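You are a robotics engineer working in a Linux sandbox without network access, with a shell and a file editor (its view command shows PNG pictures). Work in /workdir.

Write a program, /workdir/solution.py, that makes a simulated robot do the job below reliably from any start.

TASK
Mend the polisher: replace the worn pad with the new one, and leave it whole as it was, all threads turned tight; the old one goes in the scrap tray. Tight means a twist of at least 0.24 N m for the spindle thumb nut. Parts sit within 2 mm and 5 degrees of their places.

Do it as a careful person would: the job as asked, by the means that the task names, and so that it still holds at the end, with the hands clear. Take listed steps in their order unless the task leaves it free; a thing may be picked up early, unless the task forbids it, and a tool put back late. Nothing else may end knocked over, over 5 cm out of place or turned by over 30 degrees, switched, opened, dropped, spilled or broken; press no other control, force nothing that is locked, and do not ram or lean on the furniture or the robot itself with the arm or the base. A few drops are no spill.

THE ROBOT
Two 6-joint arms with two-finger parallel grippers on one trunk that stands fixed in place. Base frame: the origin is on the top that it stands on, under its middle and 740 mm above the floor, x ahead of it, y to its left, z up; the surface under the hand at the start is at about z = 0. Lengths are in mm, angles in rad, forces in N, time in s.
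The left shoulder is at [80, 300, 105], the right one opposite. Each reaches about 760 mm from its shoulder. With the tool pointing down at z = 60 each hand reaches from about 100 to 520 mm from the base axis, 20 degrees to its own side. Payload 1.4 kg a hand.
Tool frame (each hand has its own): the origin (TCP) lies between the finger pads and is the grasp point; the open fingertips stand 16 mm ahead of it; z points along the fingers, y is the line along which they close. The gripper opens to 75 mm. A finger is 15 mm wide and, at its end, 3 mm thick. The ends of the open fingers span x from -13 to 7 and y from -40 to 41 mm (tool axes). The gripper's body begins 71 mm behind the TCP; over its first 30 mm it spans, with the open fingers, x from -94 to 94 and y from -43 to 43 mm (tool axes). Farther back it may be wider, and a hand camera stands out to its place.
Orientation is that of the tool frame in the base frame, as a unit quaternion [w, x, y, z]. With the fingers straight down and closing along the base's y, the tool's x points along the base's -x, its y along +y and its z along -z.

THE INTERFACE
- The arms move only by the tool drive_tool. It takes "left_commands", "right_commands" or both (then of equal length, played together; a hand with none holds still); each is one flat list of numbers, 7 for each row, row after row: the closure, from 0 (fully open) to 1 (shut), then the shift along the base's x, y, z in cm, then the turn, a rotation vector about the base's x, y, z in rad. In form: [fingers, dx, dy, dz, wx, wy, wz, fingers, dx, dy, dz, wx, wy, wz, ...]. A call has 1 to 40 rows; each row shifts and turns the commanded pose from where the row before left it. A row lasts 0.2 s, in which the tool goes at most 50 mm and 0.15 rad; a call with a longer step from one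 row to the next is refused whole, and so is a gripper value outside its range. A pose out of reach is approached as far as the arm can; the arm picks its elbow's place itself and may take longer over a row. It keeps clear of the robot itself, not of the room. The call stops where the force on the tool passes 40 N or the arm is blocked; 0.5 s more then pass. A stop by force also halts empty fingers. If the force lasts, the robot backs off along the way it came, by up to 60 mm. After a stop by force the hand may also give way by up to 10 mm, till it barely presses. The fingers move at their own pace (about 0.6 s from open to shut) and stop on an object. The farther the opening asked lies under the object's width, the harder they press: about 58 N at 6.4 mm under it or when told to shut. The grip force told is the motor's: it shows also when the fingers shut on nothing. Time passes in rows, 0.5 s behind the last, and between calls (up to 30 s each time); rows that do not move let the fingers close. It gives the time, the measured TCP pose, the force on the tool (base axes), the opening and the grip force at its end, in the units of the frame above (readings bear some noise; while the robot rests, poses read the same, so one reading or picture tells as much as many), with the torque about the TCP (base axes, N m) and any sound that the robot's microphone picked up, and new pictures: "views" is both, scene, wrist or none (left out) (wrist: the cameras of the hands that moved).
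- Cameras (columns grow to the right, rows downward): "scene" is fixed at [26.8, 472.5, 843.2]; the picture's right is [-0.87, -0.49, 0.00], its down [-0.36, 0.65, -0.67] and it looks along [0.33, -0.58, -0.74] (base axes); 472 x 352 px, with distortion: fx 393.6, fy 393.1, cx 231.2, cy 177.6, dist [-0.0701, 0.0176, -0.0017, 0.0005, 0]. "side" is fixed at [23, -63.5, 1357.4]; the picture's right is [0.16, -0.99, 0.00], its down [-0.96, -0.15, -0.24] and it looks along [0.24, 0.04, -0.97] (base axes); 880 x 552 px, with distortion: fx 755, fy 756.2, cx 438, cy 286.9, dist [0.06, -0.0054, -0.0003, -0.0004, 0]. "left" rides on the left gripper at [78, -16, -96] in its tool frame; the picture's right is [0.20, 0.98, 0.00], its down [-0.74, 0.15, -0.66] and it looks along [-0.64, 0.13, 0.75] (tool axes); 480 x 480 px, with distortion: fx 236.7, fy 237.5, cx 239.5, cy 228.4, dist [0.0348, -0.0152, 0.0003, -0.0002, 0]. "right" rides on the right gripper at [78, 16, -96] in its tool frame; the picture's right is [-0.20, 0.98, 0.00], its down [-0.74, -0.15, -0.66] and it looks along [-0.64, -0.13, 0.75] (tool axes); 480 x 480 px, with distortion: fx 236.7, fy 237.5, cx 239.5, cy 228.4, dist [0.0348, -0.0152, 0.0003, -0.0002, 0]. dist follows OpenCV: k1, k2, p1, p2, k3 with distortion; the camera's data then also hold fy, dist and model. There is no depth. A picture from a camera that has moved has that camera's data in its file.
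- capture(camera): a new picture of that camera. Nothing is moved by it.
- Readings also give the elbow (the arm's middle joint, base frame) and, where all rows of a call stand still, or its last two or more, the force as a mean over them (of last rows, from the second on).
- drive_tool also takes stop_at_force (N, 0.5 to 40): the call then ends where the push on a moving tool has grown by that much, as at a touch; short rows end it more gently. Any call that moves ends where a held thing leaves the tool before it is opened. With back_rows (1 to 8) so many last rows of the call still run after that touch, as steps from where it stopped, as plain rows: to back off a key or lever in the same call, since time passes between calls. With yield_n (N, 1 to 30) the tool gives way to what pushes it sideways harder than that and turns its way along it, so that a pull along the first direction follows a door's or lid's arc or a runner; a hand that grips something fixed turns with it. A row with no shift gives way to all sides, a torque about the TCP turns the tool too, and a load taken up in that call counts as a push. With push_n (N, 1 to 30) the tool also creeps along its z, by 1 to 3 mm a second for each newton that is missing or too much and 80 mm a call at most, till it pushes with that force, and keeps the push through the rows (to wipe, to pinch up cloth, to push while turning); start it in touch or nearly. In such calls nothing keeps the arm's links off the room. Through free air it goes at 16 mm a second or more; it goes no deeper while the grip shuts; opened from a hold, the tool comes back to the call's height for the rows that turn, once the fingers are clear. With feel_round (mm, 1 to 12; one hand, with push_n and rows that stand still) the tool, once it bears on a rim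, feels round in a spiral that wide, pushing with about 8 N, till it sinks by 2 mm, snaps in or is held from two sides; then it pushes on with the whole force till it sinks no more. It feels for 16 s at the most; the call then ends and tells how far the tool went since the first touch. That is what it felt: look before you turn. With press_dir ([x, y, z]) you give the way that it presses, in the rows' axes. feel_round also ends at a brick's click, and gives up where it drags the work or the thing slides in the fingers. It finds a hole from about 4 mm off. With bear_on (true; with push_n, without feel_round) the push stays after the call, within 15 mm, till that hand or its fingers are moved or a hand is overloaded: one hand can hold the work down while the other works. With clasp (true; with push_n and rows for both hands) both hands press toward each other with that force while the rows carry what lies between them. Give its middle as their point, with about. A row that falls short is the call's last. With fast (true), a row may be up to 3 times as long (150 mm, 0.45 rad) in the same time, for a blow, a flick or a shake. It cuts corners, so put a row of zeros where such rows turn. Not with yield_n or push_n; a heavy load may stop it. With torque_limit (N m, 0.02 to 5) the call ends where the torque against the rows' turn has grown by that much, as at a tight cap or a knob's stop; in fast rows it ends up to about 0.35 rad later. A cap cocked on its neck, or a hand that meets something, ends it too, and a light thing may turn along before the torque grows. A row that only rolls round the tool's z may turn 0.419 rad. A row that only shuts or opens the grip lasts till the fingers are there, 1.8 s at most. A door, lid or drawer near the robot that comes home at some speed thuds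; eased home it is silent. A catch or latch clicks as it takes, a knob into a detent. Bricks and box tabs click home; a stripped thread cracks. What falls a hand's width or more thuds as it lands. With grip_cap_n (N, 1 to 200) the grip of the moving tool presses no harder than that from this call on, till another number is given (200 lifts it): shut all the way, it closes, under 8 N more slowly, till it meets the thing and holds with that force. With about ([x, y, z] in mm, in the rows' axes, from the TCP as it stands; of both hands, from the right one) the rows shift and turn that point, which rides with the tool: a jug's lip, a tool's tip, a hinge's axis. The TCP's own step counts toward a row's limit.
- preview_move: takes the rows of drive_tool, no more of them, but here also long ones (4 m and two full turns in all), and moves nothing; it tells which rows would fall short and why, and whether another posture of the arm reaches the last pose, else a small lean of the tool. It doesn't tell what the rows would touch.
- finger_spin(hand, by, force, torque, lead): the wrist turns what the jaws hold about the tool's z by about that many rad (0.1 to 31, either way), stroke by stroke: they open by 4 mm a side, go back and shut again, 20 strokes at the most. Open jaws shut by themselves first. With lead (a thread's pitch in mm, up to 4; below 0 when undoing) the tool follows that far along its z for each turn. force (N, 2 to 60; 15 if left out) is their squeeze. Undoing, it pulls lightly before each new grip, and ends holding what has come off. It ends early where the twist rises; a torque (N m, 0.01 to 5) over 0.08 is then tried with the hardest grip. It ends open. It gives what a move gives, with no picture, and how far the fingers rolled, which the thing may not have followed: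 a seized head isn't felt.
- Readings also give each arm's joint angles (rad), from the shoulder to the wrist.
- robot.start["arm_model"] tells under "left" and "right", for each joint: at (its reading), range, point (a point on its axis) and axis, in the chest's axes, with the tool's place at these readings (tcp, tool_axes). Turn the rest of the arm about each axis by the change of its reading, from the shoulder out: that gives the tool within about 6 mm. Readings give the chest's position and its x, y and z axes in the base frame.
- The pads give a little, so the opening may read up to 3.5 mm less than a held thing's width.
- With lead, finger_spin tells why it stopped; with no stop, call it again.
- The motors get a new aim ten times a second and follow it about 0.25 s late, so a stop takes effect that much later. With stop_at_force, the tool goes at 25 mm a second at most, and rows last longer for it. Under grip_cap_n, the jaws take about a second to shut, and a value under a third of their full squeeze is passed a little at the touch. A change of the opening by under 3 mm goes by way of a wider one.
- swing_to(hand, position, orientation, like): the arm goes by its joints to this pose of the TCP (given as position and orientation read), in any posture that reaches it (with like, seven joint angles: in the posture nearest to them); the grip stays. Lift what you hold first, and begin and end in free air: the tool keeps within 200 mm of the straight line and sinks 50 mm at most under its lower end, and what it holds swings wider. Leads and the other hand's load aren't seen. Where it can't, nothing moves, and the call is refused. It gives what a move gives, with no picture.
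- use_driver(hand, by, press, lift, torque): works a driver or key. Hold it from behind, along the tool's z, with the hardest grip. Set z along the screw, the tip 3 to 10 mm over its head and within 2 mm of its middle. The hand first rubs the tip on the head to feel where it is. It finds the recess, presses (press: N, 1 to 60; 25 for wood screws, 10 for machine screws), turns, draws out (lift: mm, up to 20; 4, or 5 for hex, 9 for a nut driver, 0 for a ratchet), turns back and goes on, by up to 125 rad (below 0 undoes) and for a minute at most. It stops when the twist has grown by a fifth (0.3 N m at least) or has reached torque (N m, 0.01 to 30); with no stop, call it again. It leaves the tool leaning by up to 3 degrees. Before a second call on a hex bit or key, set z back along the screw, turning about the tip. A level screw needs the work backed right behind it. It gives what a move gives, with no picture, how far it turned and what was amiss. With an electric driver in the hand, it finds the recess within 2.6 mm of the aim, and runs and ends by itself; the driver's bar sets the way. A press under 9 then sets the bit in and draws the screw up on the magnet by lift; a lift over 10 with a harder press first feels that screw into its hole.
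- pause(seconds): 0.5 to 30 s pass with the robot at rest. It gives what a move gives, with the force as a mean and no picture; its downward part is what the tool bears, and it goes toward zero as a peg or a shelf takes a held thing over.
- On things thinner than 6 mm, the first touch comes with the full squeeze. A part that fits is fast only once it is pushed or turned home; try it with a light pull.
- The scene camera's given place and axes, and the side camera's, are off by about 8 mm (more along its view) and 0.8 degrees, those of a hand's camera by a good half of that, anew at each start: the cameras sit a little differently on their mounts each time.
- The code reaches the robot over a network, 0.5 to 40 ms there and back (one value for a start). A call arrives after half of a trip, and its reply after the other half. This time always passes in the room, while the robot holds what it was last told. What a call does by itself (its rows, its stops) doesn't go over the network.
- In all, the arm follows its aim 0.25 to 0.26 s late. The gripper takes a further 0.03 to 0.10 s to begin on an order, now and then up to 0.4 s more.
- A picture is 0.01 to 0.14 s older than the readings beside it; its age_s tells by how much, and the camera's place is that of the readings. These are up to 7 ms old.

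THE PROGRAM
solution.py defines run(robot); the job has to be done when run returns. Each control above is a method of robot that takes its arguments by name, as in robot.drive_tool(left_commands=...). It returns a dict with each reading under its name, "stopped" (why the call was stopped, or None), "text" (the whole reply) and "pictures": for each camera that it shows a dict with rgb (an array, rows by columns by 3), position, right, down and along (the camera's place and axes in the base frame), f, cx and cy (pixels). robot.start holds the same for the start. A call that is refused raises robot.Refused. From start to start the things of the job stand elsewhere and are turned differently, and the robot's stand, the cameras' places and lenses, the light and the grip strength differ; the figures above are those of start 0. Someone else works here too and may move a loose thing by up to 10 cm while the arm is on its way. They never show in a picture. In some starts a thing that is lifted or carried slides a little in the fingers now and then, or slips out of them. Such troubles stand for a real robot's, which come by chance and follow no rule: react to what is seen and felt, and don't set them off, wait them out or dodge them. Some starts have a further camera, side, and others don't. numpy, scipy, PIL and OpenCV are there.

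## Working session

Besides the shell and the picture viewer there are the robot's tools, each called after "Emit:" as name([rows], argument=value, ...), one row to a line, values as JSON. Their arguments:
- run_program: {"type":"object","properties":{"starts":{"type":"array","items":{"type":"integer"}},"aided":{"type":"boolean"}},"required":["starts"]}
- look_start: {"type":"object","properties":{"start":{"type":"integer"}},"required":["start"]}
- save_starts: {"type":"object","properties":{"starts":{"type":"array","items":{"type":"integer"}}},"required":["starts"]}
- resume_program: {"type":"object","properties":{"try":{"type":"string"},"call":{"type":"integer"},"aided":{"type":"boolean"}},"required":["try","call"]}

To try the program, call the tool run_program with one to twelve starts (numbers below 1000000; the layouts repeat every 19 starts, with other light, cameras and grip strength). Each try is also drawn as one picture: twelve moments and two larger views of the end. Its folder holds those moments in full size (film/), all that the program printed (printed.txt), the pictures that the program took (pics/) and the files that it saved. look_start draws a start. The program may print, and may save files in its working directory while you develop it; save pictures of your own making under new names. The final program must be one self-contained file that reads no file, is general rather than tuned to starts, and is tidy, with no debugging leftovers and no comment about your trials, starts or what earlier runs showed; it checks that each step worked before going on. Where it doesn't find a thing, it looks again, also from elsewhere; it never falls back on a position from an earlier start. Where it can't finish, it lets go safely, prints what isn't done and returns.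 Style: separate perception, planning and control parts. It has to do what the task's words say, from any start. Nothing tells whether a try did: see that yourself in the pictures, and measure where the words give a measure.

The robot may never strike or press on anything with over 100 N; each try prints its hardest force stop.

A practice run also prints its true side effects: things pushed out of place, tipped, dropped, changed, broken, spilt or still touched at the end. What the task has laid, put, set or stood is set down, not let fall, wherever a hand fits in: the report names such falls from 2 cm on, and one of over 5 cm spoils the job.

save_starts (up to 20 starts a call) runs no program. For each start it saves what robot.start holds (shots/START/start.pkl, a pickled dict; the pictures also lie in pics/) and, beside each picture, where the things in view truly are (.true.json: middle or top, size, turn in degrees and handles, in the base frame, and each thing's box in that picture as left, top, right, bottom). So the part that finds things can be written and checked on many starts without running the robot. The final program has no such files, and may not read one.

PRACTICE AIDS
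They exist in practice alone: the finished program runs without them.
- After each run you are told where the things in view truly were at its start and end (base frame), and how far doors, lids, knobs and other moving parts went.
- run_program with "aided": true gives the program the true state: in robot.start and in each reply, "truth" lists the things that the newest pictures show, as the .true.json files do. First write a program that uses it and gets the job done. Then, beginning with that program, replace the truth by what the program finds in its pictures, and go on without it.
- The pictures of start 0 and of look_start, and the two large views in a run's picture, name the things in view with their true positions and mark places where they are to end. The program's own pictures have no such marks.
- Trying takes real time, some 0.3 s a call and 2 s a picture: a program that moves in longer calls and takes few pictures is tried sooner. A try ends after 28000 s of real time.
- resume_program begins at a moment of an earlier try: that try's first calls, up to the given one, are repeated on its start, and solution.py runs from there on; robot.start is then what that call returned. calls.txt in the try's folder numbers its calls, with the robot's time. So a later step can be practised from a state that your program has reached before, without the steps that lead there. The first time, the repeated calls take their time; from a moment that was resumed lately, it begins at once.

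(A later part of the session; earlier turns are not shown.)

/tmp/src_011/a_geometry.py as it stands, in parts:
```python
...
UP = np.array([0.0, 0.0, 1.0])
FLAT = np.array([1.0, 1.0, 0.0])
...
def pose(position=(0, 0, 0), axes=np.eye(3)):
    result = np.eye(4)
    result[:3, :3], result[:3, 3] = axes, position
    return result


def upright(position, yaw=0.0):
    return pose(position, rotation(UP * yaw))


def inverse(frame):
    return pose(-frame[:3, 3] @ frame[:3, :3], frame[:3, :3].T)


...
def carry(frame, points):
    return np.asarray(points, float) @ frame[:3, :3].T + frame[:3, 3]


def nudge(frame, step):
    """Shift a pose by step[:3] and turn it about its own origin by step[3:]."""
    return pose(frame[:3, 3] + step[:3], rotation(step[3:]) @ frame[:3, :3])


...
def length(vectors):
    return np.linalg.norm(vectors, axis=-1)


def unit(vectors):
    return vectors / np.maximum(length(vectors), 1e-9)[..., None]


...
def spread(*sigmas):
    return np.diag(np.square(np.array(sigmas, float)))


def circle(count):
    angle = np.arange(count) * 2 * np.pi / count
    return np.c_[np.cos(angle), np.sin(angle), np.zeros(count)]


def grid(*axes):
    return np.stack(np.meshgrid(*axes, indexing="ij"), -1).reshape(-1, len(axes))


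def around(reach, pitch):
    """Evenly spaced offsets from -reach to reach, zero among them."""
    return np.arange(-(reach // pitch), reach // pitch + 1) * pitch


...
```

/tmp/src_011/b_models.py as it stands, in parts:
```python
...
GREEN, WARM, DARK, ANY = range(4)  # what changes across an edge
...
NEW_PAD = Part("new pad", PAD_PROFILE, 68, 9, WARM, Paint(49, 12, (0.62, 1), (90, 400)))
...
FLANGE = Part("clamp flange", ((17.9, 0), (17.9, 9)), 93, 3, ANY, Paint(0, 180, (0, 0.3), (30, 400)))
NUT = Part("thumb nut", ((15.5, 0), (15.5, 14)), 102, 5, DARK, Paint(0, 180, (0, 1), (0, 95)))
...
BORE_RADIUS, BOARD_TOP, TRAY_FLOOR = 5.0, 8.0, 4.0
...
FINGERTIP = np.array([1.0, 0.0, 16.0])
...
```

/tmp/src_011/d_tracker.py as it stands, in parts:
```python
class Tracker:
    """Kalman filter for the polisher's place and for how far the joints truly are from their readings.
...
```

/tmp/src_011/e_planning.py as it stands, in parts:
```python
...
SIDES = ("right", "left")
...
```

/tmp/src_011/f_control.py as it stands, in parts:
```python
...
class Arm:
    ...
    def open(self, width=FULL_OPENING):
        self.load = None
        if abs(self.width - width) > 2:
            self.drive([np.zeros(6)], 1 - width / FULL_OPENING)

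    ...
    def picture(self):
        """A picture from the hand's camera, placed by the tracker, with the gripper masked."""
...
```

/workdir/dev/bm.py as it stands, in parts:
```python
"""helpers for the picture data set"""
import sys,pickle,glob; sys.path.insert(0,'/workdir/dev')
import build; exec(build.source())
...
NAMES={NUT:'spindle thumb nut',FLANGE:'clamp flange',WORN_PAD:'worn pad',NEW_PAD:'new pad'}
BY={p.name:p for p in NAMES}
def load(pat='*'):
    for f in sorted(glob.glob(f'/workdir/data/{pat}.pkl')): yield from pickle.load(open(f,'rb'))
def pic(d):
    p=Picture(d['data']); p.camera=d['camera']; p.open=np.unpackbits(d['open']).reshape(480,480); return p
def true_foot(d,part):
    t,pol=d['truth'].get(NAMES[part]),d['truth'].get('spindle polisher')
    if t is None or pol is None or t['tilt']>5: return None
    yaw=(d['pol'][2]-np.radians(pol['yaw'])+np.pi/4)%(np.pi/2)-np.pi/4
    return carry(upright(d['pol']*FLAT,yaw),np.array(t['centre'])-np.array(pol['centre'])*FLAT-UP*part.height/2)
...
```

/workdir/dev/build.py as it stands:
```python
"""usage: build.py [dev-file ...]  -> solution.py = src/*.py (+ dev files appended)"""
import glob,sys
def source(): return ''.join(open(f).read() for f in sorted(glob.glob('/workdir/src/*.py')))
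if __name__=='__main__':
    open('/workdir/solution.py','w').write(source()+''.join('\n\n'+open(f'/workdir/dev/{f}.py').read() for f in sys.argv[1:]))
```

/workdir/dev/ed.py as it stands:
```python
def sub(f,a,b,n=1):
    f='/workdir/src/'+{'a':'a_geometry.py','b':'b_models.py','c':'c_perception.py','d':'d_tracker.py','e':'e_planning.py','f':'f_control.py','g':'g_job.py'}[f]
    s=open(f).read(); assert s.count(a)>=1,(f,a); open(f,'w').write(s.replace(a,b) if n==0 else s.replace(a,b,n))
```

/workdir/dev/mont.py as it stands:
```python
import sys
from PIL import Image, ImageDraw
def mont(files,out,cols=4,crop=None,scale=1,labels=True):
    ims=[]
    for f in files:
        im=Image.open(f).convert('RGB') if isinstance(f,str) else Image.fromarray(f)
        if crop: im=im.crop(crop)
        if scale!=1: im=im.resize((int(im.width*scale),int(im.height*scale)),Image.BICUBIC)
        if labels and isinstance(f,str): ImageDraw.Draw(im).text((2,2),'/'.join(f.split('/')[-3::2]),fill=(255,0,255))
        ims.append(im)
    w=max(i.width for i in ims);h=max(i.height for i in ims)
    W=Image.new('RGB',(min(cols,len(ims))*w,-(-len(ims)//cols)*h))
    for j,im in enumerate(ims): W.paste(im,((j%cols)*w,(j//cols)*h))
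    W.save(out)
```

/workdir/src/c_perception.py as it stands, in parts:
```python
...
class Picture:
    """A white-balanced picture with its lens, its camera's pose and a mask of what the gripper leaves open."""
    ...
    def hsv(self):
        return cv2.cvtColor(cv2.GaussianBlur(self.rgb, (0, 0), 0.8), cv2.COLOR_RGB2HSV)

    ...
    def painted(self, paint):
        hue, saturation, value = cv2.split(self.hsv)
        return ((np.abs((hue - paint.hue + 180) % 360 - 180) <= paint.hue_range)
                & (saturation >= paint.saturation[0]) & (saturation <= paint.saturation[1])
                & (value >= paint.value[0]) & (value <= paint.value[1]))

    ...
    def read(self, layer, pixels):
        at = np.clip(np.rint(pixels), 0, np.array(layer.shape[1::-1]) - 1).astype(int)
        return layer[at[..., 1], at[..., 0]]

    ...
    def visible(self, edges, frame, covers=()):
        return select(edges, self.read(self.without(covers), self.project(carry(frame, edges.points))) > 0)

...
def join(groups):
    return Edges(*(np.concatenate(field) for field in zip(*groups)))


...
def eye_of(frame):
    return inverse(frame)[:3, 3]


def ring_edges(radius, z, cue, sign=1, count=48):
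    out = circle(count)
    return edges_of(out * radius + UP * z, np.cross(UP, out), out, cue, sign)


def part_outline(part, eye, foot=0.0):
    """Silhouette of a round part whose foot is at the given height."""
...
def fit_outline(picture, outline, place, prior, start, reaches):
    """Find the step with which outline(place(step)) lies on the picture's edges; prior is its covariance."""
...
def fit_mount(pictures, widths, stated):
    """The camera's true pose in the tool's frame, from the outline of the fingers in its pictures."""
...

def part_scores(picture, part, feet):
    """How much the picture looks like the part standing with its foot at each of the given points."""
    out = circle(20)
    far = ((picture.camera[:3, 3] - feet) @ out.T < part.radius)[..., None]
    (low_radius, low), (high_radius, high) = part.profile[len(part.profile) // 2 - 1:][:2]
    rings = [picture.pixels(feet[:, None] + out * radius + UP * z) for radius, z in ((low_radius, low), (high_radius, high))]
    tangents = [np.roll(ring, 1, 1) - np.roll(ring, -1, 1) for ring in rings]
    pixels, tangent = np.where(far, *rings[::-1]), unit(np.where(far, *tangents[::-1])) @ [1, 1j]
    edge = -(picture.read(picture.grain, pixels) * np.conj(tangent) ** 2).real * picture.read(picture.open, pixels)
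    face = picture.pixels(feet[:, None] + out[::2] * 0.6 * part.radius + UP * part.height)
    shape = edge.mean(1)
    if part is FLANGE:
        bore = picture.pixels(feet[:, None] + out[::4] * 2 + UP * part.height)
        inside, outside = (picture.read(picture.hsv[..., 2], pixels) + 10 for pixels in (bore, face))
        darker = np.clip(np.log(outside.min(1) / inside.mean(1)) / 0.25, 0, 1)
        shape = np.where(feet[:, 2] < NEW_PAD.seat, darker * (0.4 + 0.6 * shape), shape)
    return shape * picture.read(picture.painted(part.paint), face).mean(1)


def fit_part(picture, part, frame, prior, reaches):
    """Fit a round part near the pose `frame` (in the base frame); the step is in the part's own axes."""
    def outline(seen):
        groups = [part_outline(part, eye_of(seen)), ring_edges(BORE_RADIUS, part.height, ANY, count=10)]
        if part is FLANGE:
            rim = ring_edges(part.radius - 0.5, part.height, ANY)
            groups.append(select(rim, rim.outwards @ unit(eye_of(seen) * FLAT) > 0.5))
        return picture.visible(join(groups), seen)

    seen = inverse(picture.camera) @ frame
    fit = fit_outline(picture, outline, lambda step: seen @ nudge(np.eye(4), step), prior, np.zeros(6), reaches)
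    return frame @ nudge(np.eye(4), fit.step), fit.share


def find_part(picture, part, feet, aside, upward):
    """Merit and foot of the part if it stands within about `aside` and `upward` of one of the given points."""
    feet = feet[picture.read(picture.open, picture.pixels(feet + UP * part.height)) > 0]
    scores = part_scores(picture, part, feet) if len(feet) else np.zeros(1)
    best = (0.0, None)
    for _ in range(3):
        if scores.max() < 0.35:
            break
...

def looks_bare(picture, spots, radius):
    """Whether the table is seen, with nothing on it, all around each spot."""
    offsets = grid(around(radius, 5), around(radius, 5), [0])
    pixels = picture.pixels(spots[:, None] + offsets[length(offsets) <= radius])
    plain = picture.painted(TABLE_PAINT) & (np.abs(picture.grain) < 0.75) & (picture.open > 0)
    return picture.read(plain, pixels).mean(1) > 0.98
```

View /tmp/m.png

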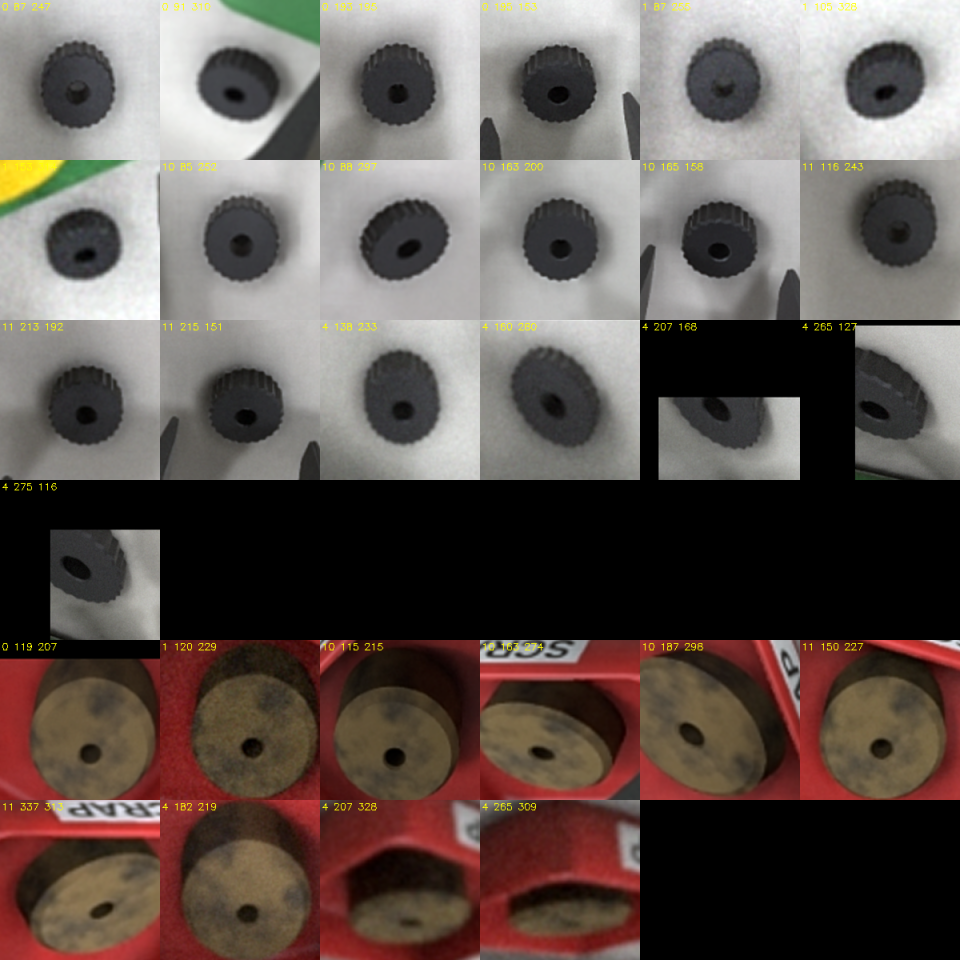

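```bash
cd /workdir; cat > /tmp/e.py <<'E'
import sys; sys.path.insert(0,'/workdir/dev')
from ed import sub
s=open('/workdir/src/c_perception.py').read()
a=s.index('def part_scores'); b=s.index('def looks_bare')
new='''def part_scores(picture, part, feet):
    """How much the picture looks like the part standing with its foot at each of the given points."""
    def ring(radius, z, count):
        return picture.pixels(feet[:, None] + circle(count) * radius + UP * z)

    def brightness(pixels):
        return picture.read(picture.hsv[..., 2], pixels) + 10

    low, high = (ring(radius, z, 20) for radius, z in part.profile[len(part.profile) // 2 - 1:][:2])
    on_top = ((picture.camera[:3, 3] - feet) @ circle(20).T < part.radius)[..., None] | (part is FLANGE)
    tangent = unit(np.where(on_top, *(np.roll(rim, 1, 1) - np.roll(rim, -1, 1) for rim in (high, low)))) @ [1, 1j]
    pixels, face = np.where(on_top, high, low), ring(0.6 * part.radius, part.height, 10)
    edge = -(picture.read(picture.grain, pixels) * np.conj(tangent) ** 2).real * picture.read(picture.open, pixels)
    score = edge.mean(1)
    if part in (FLANGE, NUT) and feet[:, 2].max() < NEW_PAD.seat:
        shade = np.median(brightness(face), 1) / np.percentile(brightness(ring(part.radius + 12, 0, 10)), 60, axis=1)
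        if part is NUT:
            score = score * np.clip((0.7 - shade) / 0.15, 0, 1)
        else:
            bore = np.log(brightness(face).min(1) / brightness(ring(2, part.height, 5)).mean(1))
            score = np.clip(bore / 0.3, 0, 1) * (0.4 + 0.6 * score) * np.clip((shade - 0.45) / 0.15, 0, 1)
    return score * picture.read(picture.painted(part.paint), face).mean(1)


def fit_part(picture, part, frame, prior, reaches):
    """Fit a round part near the pose `frame` (in the base frame); the step is in the part's own axes."""
    def outline(seen):
        if part is FLANGE:
            groups = [ring_edges(part.radius, part.height, ANY), ring_edges(BORE_RADIUS, part.height, DARK, count=24)]
        else:
            groups = [part_outline(part, eye_of(seen)), ring_edges(BORE_RADIUS, part.height, ANY, count=10)]
        return picture.visible(join(groups), seen)

    seen = inverse(picture.camera) @ frame
    fit = fit_outline(picture, outline, lambda step: seen @ nudge(np.eye(4), step), prior, np.zeros(6), reaches)
    return frame @ nudge(np.eye(4), fit.step), fit.share


def find_part(picture, part, feet, aside, upward):
    """Merit and foot of the part if it stands within about `aside` and `upward` of one of the given points."""
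    feet = feet[picture.read(picture.open, picture.pixels(feet + UP * part.height)) > 0]
    scores = part_scores(picture, part, feet) if len(feet) else np.zeros(1)
    best = (0.0, None)
    for _ in range(3):
        if scores.max() < 0.35:
            break
        foot, score = feet[scores.argmax()], scores.max()
        frame, share = fit_part(picture, part, pose(foot), spread(aside, aside, upward, 0.015, 0.015, 0.001), (4, 3, 2, 2))
        best = max(best, (score * share, frame[:3, 3]), key=lambda found: found[0])
        scores[length(feet - foot) < part.radius] = 0
    return best


'''
open('/workdir/src/c_perception.py','w').write(s[:a]+new+s[b:])
E
python /tmp/e.py; cat > dev/b1.py <<'E'
import sys; sys.path.insert(0,'/workdir/dev')
from bm import *
parts=[p for p in NAMES if p.name.split()[0] in sys.argv[1].split(',')]
for part in parts:
  T=[];F=[]
  for d in load(sys.argv[2] if len(sys.argv)>2 else '*'):
        p=pic(d)
        f=true_foot(d,part)
        feet=grid(np.arange(30,d['shelf']+30,2.5),np.arange(-400,400,2.5),[0]); 
        lying=f is not None and f[2]<20
        if lying: feet[length((feet-f)*FLAT)<30,2]=f[2].clip(0)
        feet[(np.abs(carry(inverse(upright(d['pol']*FLAT,d['pol'][2])),feet)[:,:2])<65).all(1),2]=51.5
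        feet=feet[length((feet-d['pol'])*FLAT)>34]
        feet=feet[p.read(p.open,p.pixels(feet+UP*part.height))>0]
        sc=part_scores(p,part,feet)
        near=length((feet-f)*FLAT)<10 if lying else np.zeros(len(feet),bool)
        far=length((feet-f)*FLAT)>30 if lying else ~near
        def fit(m):
            k=np.flatnonzero(m)[sc[m].argmax()]; fr,sh=fit_part(p,part,pose(feet[k]),spread(5,5,1.5,.015,.015,.001),(4,3,2,2)); return sc[k],sh,fr[:3,3]
        if near.any() and d['load'] is None:
            px=p.pixels(f+circle(8)*part.radius+UP*part.height)
            if p.read(p.open,px).all():
                s,sh,x=fit(near); T.append((s*sh,f"{d['run'][4:]} {d['i']} TRUE {s:.2f} sh {sh:.2f} err {x-f} dist {length(f-p.camera[:3,3]):.0f}",x-f,length(f-p.camera[:3,3])))
        s,sh,x=fit(far)
        F.append((s*sh,f"{d['run'][4:]} {d['i']} false {s:.2f} sh {sh:.2f} at {x.round()} "+','.join(q.name for q in NAMES if true_foot(d,q) is not None and length((true_foot(d,q)-x)*FLAT)<20)))
  print(part.name,len(T),len(F))
  for m,o,*_ in sorted(T,key=lambda t:t[0])[:9]: print(f'  {m:.2f}',o)
  E=np.array([t[2] for t in T if t[3]<260]); print('  err mean',E.mean(0),'sd',E.std(0),'max',np.abs(E).max(0))
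  for m,o in sorted(F)[::-1][:6]: print(f'  {m:.2f}',o)
E
(python dev/b1.py clamp > /tmp/o1 &  python dev/b1.py thumb > /tmp/o2; wait); cat /tmp/o1 /tmp/o2
```

```text
clamp flange 87 220
  0.26 start10 143 TRUE 0.42 sh 0.62 err [-0.4 -2.4 -1. ] dist 157
  0.30 start4 265 TRUE 0.61 sh 0.49 err [-3.1  0.1 -0.5] dist 153
  0.32 start4 305 TRUE 0.70 sh 0.46 err [-3.9 -0.8 -0.3] dist 154
  0.35 start4 275 TRUE 0.73 sh 0.47 err [-4.4 -1.1  0. ] dist 153
  0.35 start4 295 TRUE 0.71 sh 0.49 err [-4.  -0.8  0. ] dist 154
  0.37 start4 253 TRUE 0.69 sh 0.54 err [-3.   0.2 -0.6] dist 186
  0.38 start4 207 TRUE 0.70 sh 0.54 err [-2.7  0.4 -0.2] dist 189
  0.38 start1 174 TRUE 0.62 sh 0.61 err [-3.1  0.7  1.2] dist 159
  0.39 start4 237 TRUE 0.70 sh 0.56 err [-3.4  0.2 -0.1] dist 187
  err mean [-2.5  0.5 -0.1] sd [1.1 1.2 0.6] max [4.4 2.4 1.7]
  0.31 start10 100 false 0.49 sh 0.62 at [424. 104.   0.] 
  0.25 start1 137 false 0.59 sh 0.43 at [ 44. 270.  -0.] 
  0.24 start1 90 false 0.32 sh 0.74 at [ 262. -141.   -0.] 
  0.22 start4 210 false 0.47 sh 0.47 at [ 56. 271.   0.] 
  0.22 start1 141 false 0.43 sh 0.51 at [ 46. 270.  -0.] 
  0.22 start1 81 false 0.54 sh 0.40 at [190.  -9.  51.] 
thumb nut 39 220
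  0.00 start1 124 TRUE 0.00 sh 0.27 err [-7.  -0.1  0.5] dist 410
  0.42 start0 106 TRUE 0.69 sh 0.61 err [ 0.9 -0.3 -0.6] dist 304
  0.72 start4 326 TRUE 0.95 sh 0.76 err [-0.5  2.3 -2.3] dist 156
  0.78 start10 103 TRUE 0.96 sh 0.82 err [ 1.1  0.9 -2.1] dist 279
  0.79 start10 165 TRUE 0.95 sh 0.83 err [ 0.5 -0.1 -2. ] dist 158
  0.84 start10 137 TRUE 0.96 sh 0.88 err [ 1.1  0.7 -1.8] dist 276
  0.85 start0 195 TRUE 0.95 sh 0.89 err [ 2.3 -0.6 -1.5] dist 153
  0.85 start4 260 TRUE 0.91 sh 0.94 err [-0.6 -0.8 -1. ] dist 278
  0.86 start4 166 TRUE 0.96 sh 0.89 err [-0.7  0.3 -1.5] dist 278
  err mean [ 0.5  0.4 -1.4] sd [1.1 1.1 0.7] max [2.3 2.3 2.3]
  0.36 start1 13 false 0.63 sh 0.56 at [ 225. -399.    0.] 
  0.36 start11 18 false 0.65 sh 0.55 at [356. 307.   1.] 
  0.31 start1 209 false 0.48 sh 0.65 at [ 336. -211.    0.] 
  0.29 start10 110 false 0.64 sh 0.45 at [ 506. -262.    0.] 
  0.29 start4 247 false 0.57 sh 0.52 at [385. -31.  53.] 
  0.29 start1 11 false 0.55 sh 0.53 at [ 340. -211.    0.] 
```

```bash
cd /workdir; cat > dev/b4.py <<'E'
"""in-hand fit against truth, from perturbed starts"""
import sys; sys.path.insert(0,'/workdir/dev')
from bm import *
rng=np.random.default_rng(0); ims=[]
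for d in load(sys.argv[1] if len(sys.argv)>1 else '*'):
    if not d['load']: continue
    part=BY[d['load']]; t,pol=d['truth'].get(NAMES[part]),d['truth'].get('spindle polisher')
    if t is None or pol is None: continue
    yaw=(d['pol'][2]-np.radians(pol['yaw'])+np.pi/4)%(np.pi/2)-np.pi/4
    c=carry(upright(d['pol']*FLAT,yaw),np.array(t['centre'])-np.array(pol['centre'])*FLAT)
    p=pic(d); R=[]
    for dx in (0,-3,3):
        fr,sh=fit_part(p,part,d['pose']@d['hold']@pose((dx,0,0)),spread(1.5,1.5,1.5,.02,.02,.001),(9,6,4,3,2,2))
        R.append(f"{carry(fr,UP*part.height/2)-c} {sh:.2f}")
    print(d['run'][4:],d['i'],d['caller'][:6],part.name[:5],'prior',carry(d['pose']@d['hold'],UP*part.height/2)-c,'fit',*R,'tilt',t['tilt'])
E
python dev/b4.py
```

```text
start0 82 set_do thumb prior [-0.1 -1.6 -1.4] fit [ 2.8 -0.8 -0.3] 0.78 [ 2.3 -0.9  0.2] 0.80 [ 3.3 -0.6 -0.9] 0.85 tilt 1
start0 98 set_do clamp prior [-1.5  1.6  0.6] fit [-0.1  1.3  1. ] 0.72 [-0.9  1.4  1.9] 0.70 [0.8 1.2 0.1] 0.76 tilt 1
start0 113 set_do worn  prior [-0.4  7.  -3.7] fit [-0.1  7.  -1.1] 0.89 [-0.9  7.1 -0.7] 0.85 [ 0.7  6.9 -1.4] 0.89 tilt 0
start0 134 put_on new p prior [0.  0.5 0. ] fit [-0.2 -0.1  0.1] 0.88 [-0.3 -0.2  0.3] 0.87 [-0.1 -0.1 -0. ] 0.88 tilt 0
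start0 138 put_on new p prior [-0.4  0.1  0.8] fit [-0.5  0.1  0.9] 0.88 [-0.5  0.   1. ] 0.86 [-0.4  0.2  0.7] 0.90 tilt 0
start0 142 put_on new p prior [ 0.1 -0.1  0.4] fit [ 0.1 -0.1  0.4] 0.86 [ 0.1 -0.2  0.6] 0.86 [0.2 0.  0.3] 0.86 tilt 0
start0 146 put_on new p prior [-0.4 -0.1  0.5] fit [-0.4 -0.1  0.5] 0.88 [-0.4 -0.2  0.6] 0.88 [-0.3 -0.   0.3] 0.88 tilt 0
start0 170 put_on clamp prior [-0.4  0.3  2.4] fit [-0.3  0.4  0.5] 0.82 [-0.9  1.2  1.5] 0.82 [ 0.2 -0.1 -0.4] 0.82 tilt 1
start0 174 put_on clamp prior [-0.4  0.4  1.1] fit [ 0.1 -0.3  0.4] 0.82 [-0.5  0.3  1.3] 0.80 [ 0.5 -0.8 -0.3] 0.80 tilt 0
start0 178 put_on clamp prior [-0.3  0.9  1.2] fit [0.2 0.3 0.6] 0.79 [-0.3  0.9  1.4] 0.80 [ 0.6 -0.3 -0.2] 0.79 tilt 1
start0 182 put_on clamp prior [0.4 0.3 1.1] fit [ 0.8 -0.3  0.5] 0.84 [0.2 0.3 1.4] 0.84 [ 1.2 -0.8 -0.2] 0.84 tilt 0
start0 203 put_on thumb prior [0.8 1.4 2.6] fit [ 1.   1.  -0.9] 0.85 [ 0.7  0.6 -0.3] 0.78 [ 1.2  1.4 -1.3] 0.87 tilt 1
start0 207 put_on thumb prior [ 0.9  0.9 -0.7] fit [ 1.   1.2 -1.1] 0.80 [ 0.8  0.7 -0.5] 0.78 [ 1.4  1.9 -1.8] 0.80 tilt 1
start0 211 put_on thumb prior [ 1.3  1.1 -1. ] fit [ 1.4  1.3 -1.2] 0.87 [ 1.1  0.9 -0.7] 0.89 [ 1.6  1.7 -1.7] 0.80 tilt 1
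start0 215 put_on thumb prior [ 0.8  2.4 -1.8] fit [ 0.8  2.3 -1.7] 0.87 [ 0.5  1.9 -1.2] 0.87 [ 1.   2.8 -2.2] 0.85 tilt 2
start1 81 set_do thumb prior [-2.9 -0.2 -2.3] fit [ 0.6  1.4 -1.4] 0.90 [-2.6 -0.7  0.2] 0.27 [ 1.   1.4 -1.9] 0.88 tilt 1
start1 98 set_do clamp prior [-2.2  1.1  0.3] fit [-0.8  0.5  1. ] 0.85 [-1.5  0.8  1.9] 0.87 [-0.   0.2  0. ] 0.85 tilt 1
start1 115 set_do worn  prior [-0.9  5.5 -1.5] fit [-0.8  5.6  0.3] 0.93 [-1.3  5.5  0.6] 0.93 [-0.4  5.7 -0. ] 0.91 tilt 0
start1 133 put_on new p prior [ 0.1 -0.3  0.4] fit [ 0.1 -0.3  1.5] 0.84 [ 0.1 -0.5  1.7] 0.84 [ 0.3 -0.2  1.2] 0.86 tilt 0
start1 137 put_on new p prior [ 0.  -0.4  0.7] fit [ 0.  -0.4  0.7] 0.86 [-0.1 -0.6  0.9] 0.86 [ 0.1 -0.3  0.5] 0.88 tilt 0
start1 141 put_on new p prior [ 0.1 -0.2  1. ] fit [ 0.1 -0.2  1.1] 0.84 [-0.  -0.4  1.3] 0.86 [ 0.2 -0.1  0.9] 0.86 tilt 0
start1 145 put_on new p prior [-0.4  0.2  0.9] fit [-0.4  0.2  0.8] 0.88 [-0.4  0.1  1.1] 0.86 [-0.3  0.4  0.6] 0.88 tilt 0
start10 79 set_do thumb prior [-2.4  1.4  0.8] fit [ 0.4  0.2 -0.3] 0.85 [-0.   0.6  0.4] 0.81 [ 0.6 -0.1 -0.8] 0.85 tilt 1
start10 95 set_do clamp prior [-0.9 -0.1  0.4] fit [ 0.  -1.5  1. ] 0.75 [-0.5 -0.7  1.9] 0.77 [ 0.5 -2.2  0.2] 0.75 tilt 0
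start10 110 set_do worn  prior [-0.4  0.9  0.4] fit [-0.1  0.7  1.8] 0.94 [-0.6  1.2  2. ] 0.96 [0.4 0.3 1.6] 0.94 tilt 0
start10 128 put_on new p prior [-0.2 -0.5 -0.4] fit [-0.3 -0.2  0.7] 0.96 [-0.8  0.   1. ] 0.96 [ 0.1 -0.5  0.4] 0.93 tilt 0
start10 132 put_on new p prior [-0.3  0.1  1.1] fit [-0.3  0.2  1. ] 0.94 [-0.8  0.4  1.3] 0.96 [ 0.2 -0.1  0.6] 0.93 tilt 0
start10 151 put_on clamp prior [-0.2  0.6  3.1] fit [0.5 0.5 0.8] 0.58 [-0.2  0.9  1.8] 0.58 [1.1 0.2 0.1] 0.58 tilt 1
start10 154 put_on clamp prior [-0.3  0.3  1.5] fit [ 0.6 -0.1  0.6] 0.54 [-0.2  0.7  2.1] 0.49 [ 1.2 -0.5 -0.3] 0.54 tilt 1
start10 172 put_on thumb prior [-0.1 -0.6  2.3] fit [ 0.6 -0.5 -0.6] 0.93 [ 0.1 -0.2  0.1] 0.87 [ 1.1 -0.8 -1.4] 0.96 tilt 0
start10 176 put_on thumb prior [ 0.7 -0.5  0.1] fit [ 1.2 -0.8 -0.5] 0.96 [ 0.8 -0.6  0. ] 0.96 [ 1.7 -1.2 -1.1] 0.96 tilt 1
start10 180 put_on thumb prior [ 1.4 -0.2 -0.8] fit [ 1.4 -0.2 -0.8] 0.94 [ 0.9  0.  -0.3] 0.93 [ 1.9 -0.6 -1.4] 0.94 tilt 2
start11 109 set_do thumb prior [-8.  -2.1 -3.8] fit [-7.   0.7 -2.7] 0.89 [-7.3  0.3 -2.1] 0.91 [-6.6  1.2 -3.3] 0.87 tilt 1
start11 128 set_do clamp prior [ 1.  -1.3  1.1] fit [ 0.7 -0.1  1.8] 0.98 [ 1.1 -1.1  2.7] 0.98 [0.3 0.9 0.9] 1.00 tilt 0
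start11 143 set_do worn  prior [-0.6  1.5 -0.3] fit [0.  1.6 1. ] 0.93 [-0.3  1.6  1.2] 0.93 [0.3 1.7 0.8] 0.93 tilt 1
start11 145 set_do worn  prior [-0.4  0.7  0.2] fit [-0.4  0.7  0.2] 0.91 [-0.7  0.7  0.4] 0.91 [-0.1  0.7  0.1] 0.93 tilt 1
start11 163 put_on new p prior [-0.2  0.3 -0.3] fit [-0.1  0.4  0.4] 0.76 [-0.2  0.1  0.9] 0.72 [ 0.1  0.7 -0. ] 0.70 tilt 0
start11 167 put_on new p prior [ 0.2 -0.1  0.7] fit [ 0.1 -0.4  1.1] 0.86 [-0.  -0.6  1.4] 0.88 [ 0.3 -0.   0.7] 0.84 tilt 1
start11 171 put_on new p prior [ 0.5 -0.2  0.8] fit [ 0.5 -0.2  0.7] 0.86 [ 0.4 -0.5  1.1] 0.88 [0.7 0.1 0.4] 0.86 tilt 1
start11 175 put_on new p prior [0.5 0.3 0.6] fit [0.5 0.4 0.4] 0.88 [0.4 0.1 0.8] 0.86 [0.7 0.6 0.1] 0.80 tilt 1
start11 198 put_on clamp prior [ 0.  -0.2  2.3] fit [ 0.2 -0.   1. ] 0.85 [-0.4 -1.1  2. ] 0.85 [ 0.7  1.  -0. ] 0.87 tilt 0
start11 202 put_on clamp prior [ 0.4 -0.4  0.9] fit [0.7 0.1 0.6] 0.85 [ 0.1 -1.   1.6] 0.85 [ 1.3  1.1 -0.4] 0.85 tilt 0
start11 222 put_on thumb prior [ 0.  -0.6  2.3] fit [ 1.  -1.  -0.6] 0.91 [ 0.6 -0.6 -0.1] 0.80 [ 1.4 -1.3 -1.1] 0.91 tilt 1
start11 226 put_on thumb prior [ 1.  -1.4 -1. ] fit [ 1.3 -1.7 -1.4] 0.89 [ 1.  -1.3 -1. ] 0.84 [ 1.8 -2.2 -2.1] 0.89 tilt 1
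start11 230 put_on thumb prior [ 2.1 -1.6 -1. ] fit [ 2.2 -1.6 -1.1] 0.89 [ 1.8 -1.3 -0.6] 0.86 [ 2.8 -2.1 -1.7] 0.91 tilt 2
start11 234 put_on thumb prior [ 1.6 -1.2 -1.4] fit [ 1.6 -1.3 -1.5] 0.96 [ 1.1 -0.9 -1. ] 0.84 [ 2.2 -1.9 -2.2] 0.89 tilt 2
start4 132 set_do thumb prior [-3.5 -1.1 -2.6] fit [-3.5 -1.6 -2.6] 0.18 [-6.8 -2.  -2.8] 0.22 [1.6 1.3 0.2] 0.89 tilt 1
start4 148 set_do clamp prior [-2.4 -0.1  0.8] fit [-2.3 -0.6  1.4] 0.67 [-3.4 -2.1  2.4] 0.64 [-0.5  2.2  0. ] 0.85 tilt 1
start4 176 set_do worn  prior [-4.1  2.2  2.4] fit [-4.2  2.2  4.1] 0.87 [-5.3  2.3  4.6] 0.89 [-2.9  2.1  3.7] 0.81 tilt 0
start4 194 put_on new p prior [0.7 0.5 0.1] fit [-0.2  0.3  1.2] 0.89 [-0.6  0.3  1.4] 0.91 [0.2 0.2 0.8] 0.84 tilt 1
start4 198 put_on new p prior [-0.2  0.3  1. ] fit [-0.4  0.2  1.1] 0.88 [-0.8  0.3  1.4] 0.89 [0.  0.2 0.8] 0.88 tilt 1
start4 313 put_on clamp prior [-0.3  0.6  3.4] fit [-0.7  0.3  1.4] 0.85 [-2.7  0.4  2.4] 0.85 [1.3 0.1 0.3] 0.87 tilt 0
start4 315 put_on clamp prior [-0.4  0.1  1.6] fit [0.2 0.1 1.4] 0.91 [-1.9  0.3  2.4] 0.88 [ 2.1 -0.1  0.4] 0.94 tilt 1
```

```bash
cd /workdir; cat > /tmp/t.py <<'E'
import sys; sys.path.insert(0,'/workdir/dev')
from bm import *
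R=[]
for s in range(19):
    st=pickle.load(open(f'/workdir/shots/{s}/start.pkl','rb')); t=Tracker(st)
    for side in SIDES:
        m=fit_mount([Picture(st['pictures'][side])],[st[side+'_width']],t.mounts[side])
        a,b=carry(inverse(t.mounts[side]),FINGERTIP),carry(inverse(m),FINGERTIP)
        R.append(np.r_[t.mounts[side][:3,:3]@(b-a),length(b)-length(a)])
R=np.array(R); print(R.mean(0),R.std(0),R.std(0)/np.sqrt(len(R)))
E
python /tmp/t.py; grep -A32 "== pick clamp" runs/011_start0/trace.txt | tail -36 | cut -c1-230
```

```text
[-0.   0.4 -0.6 -0.2] [4.2 3.5 4.5 5.3] [0.7 0.6 0.7 0.9]
== pick worn pad
   pick worn pad [225.5  32.2  68. ]  10.00 -> <left c2.5 tilt0.60 -1.0> 
--
== pick clamp flange
   pick clamp flange [177.9 169.3  -0.2]  inf -> <left c0.8 tilt0.10 -0.0> 
== withdraw
      #156 t=270.0 r n=12 c=0.01 d=[  30.4 -359.7   34.5] w=-1.26 p=[238.7, -308.7, 183.4] F=[1.5, 3.1, 2.5] Mz=-0.09 W=74.0  nut 7.0/-102.0
      #157 t=270.8 l n=1 c=0.23 d=[0. 0. 0.] w=0.00 p=[211.8, 322.6, 173.1] F=[0.7, 0.4, 0.0] Mz=0.0 W=57.8 
      #158 t=272.6 l n=6 c=0.23 d=[ -43.9 -142.8  -26.9] w=-0.19 p=[166.3, 179.7, 144.0] F=[0.1, 0.6, -0.3] Mz=-0.08 W=57.8  nut 7.0/-102.0
      #159 t=274.4 l n=6 c=0.23 d=[  1.3   0.4 -60. ] w=0.00 p=[169.2, 180.1, 87.1] F=[-0.6, -0.4, 1.1] Mz=0.03 W=57.8 
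   settle [177.3 169.3  84.3] -> None miss [-1.6 -0.1 -3.1  0.2  0.1 -0.3]
      #160 capture {'camera': 'left'} [('w pad', [217.0, 41.0, 81.0], 0), ('lange', [163.0, 173.0, 5.0], 0), ('b nut', [211.0, -99.0, 7.0], 0), ('n pad', [473.0, 95.0, 17.0], 0)]
   observe  left  -> True share 1.00 moved [ 1.   0.3  0.5  0.2 -0.3 -0.1] pol [225.2  33.1]
   spot clamp flange  [177.9 169.3  -0.2] 125 -> [177.5 169.4   0.3] share 0.26
      #161 t=276.4 l n=6 c=0.23 d=[ -3.1   1.2 -52.8] w=-0.00 p=[166.1, 181.4, 34.2] F=[0.2, -1.4, 1.3] Mz=0.06 W=57.8 
   settle [176.9 169.4  34.8] -> None miss [ 0.1 -0.3  0.3 -0.3 -0.3  0.1]
      #162 capture {'camera': 'left'} [('w pad', [217.0, 41.0, 81.0], 0), ('lange', [163.0, 173.0, 5.0], 0), ('b nut', [211.0, -99.0, 7.0], 0), ('n pad', [473.0, 95.0, 17.0], 0)]
   observe  left  -> False share 0.00 moved [0. 0. 0. 0. 0. 0.] pol [225.2  33.1]
   spot clamp flange  [177.5 169.4   0.3] 25 -> [176.8 168.6   0.5] share 0.36
      #163 t=278.2 l n=5 c=0.23 d=[ -0.6  -0.9 -14.5] w=0.00 p=[163.8, 180.3, 19.6] F=[0.7, -1.0, 0.5] Mz=0.02 W=57.8 
      #164 t=279.7 l n=5 c=0.23 d=[1.7 0.1 0.1] w=-0.00 p=[166.5, 180.3, 19.4] F=[0.1, -1.3, 1.1] Mz=0.07 W=57.8 
   settle [176.2 168.6  20. ] -> None miss [-1.   0.1  0.3  0.   0.3  0.3]
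      #165 t=280.9 l n=3 c=0.23 d=[-0.1  0.  -6.7] w=-0.00 p=[167.0, 180.1, 18.1] F=[0.0, -1.5, 6.2] Mz=0.04 W=57.6 
   press_down 6.72 -> 5.45 low 2.0
      #166 t=282.6 l n=1 c=1.00 d=[0. 0. 0.] w=0.00 p=[166.3, 180.8, 18.1] F=[1.9, 1.2, 7.4] Mz=0.05 W=34.9 
   shut_on clamp flange -> True low 1.9
      #167 t=283.6 l n=2 c=1.00 d=[ 0.1 -0.1 18.3] w=0.00 p=[164.3, 182.1, 28.7] F=[0.0, 0.4, -1.3] Mz=0.01 W=34.9 
   pull -> True 
      #168 t=285.3 l n=5 c=1.00 d=[  0.7  -0.6 111.8] w=-0.00 p=[166.5, 179.9, 140.4] F=[-1.4, 1.9, -2.0] Mz=-0.02 W=34.9 
      #169 t=287.8 l n=9 c=1.00 d=[  56.7 -127.6    3.6] w=-0.97 p=[222.4, 53.7, 143.6] F=[-0.2, -0.6, -0.6] Mz=0.05 W=34.9  nut 7.0/-102.0
== put_on_spindle left clamp flange -1.02
      #170 capture {'camera': 'left'} [('w pad', [217.0, 41.0, 81.0], 0), ('lange', [217.0, 43.0, 128.0], 1), ('b nut', [211.0, -99.0, 7.0], 0), ('n pad', [473.0, 95.0, 17.0], 0)]
   observe  left  -> True share 1.00 moved [-0.6  0.7 -0.5  0.1  0.3  0.3] pol [225.5  33.2]
   check_load  -> None share 0.98 moved [ 0.8  0.1  1.5 -0.4  0.4  0. ] foot-axis [ -0.6   3.  124.4]
      #171 t=289.5 l n=5 c=1.00 d=[ 0.6 -2.6 -4.6] w=-0.01 p=[225.0, 50.1, 140.6] F=[0.2, -2.7, 1.2] Mz=0.04 W=34.9 
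      #172 t=291.1 l n=5 c=1.00 d=[-2.   1.1 -1.7] w=0.00 p=[224.4, 50.7, 138.1] F=[0.8, -2.0, -0.2] Mz=0.03 W=34.9 
```

```bash
cd /workdir; cat > /tmp/t.py <<'E'
import sys; sys.path.insert(0,'/workdir/dev')
from bm import *
from collections import defaultdict
R=defaultdict(list)
for d in load():
    f=true_foot(d,FLANGE)
    if f is None or f[2]>20 or d['load']: continue
    p=pic(d)
    if not p.read(p.open,p.pixels(f+circle(8)*18+UP*9)).all(): continue
    m,x=find_part(p,FLANGE,f+grid(around(8,2),around(8,2),[0]),5,1.5)
    if x is None: continue
    sm=cv2.GaussianBlur(p.rgb,(0,0),1.0); w=np.log((sm[...,2]+5)/(sm[...,0]+5))
    a=np.median(p.read(w,p.pixels(x+circle(10)*11+UP*9))); b=np.median(p.read(w,p.pixels(x+circle(10)*30)))
    R[d['run']].append((a,b,a-b))
np.set_printoptions(precision=3)
for k,v in R.items(): v=np.array(v); print(k,len(v),v.mean(0),v.min(0),v.max(0))
E
python /tmp/t.py
```

```text
011_start0 3 [ 0.062 -0.003  0.065] [ 0.056 -0.008  0.064] [0.065 0.002 0.067]
011_start1 32 [ 0.062 -0.009  0.071] [ 0.035 -0.024  0.054] [0.091 0.007 0.084]
011_start10 3 [ 0.054 -0.011  0.065] [ 0.045 -0.014  0.059] [ 0.061 -0.008  0.072]
011_start11 4 [ 0.069 -0.024  0.092] [ 0.045 -0.044  0.051] [ 0.095 -0.007  0.118]
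011_start4 45 [ 0.037 -0.017  0.055] [-0.002 -0.042  0.032] [ 0.055 -0.002  0.073]
```

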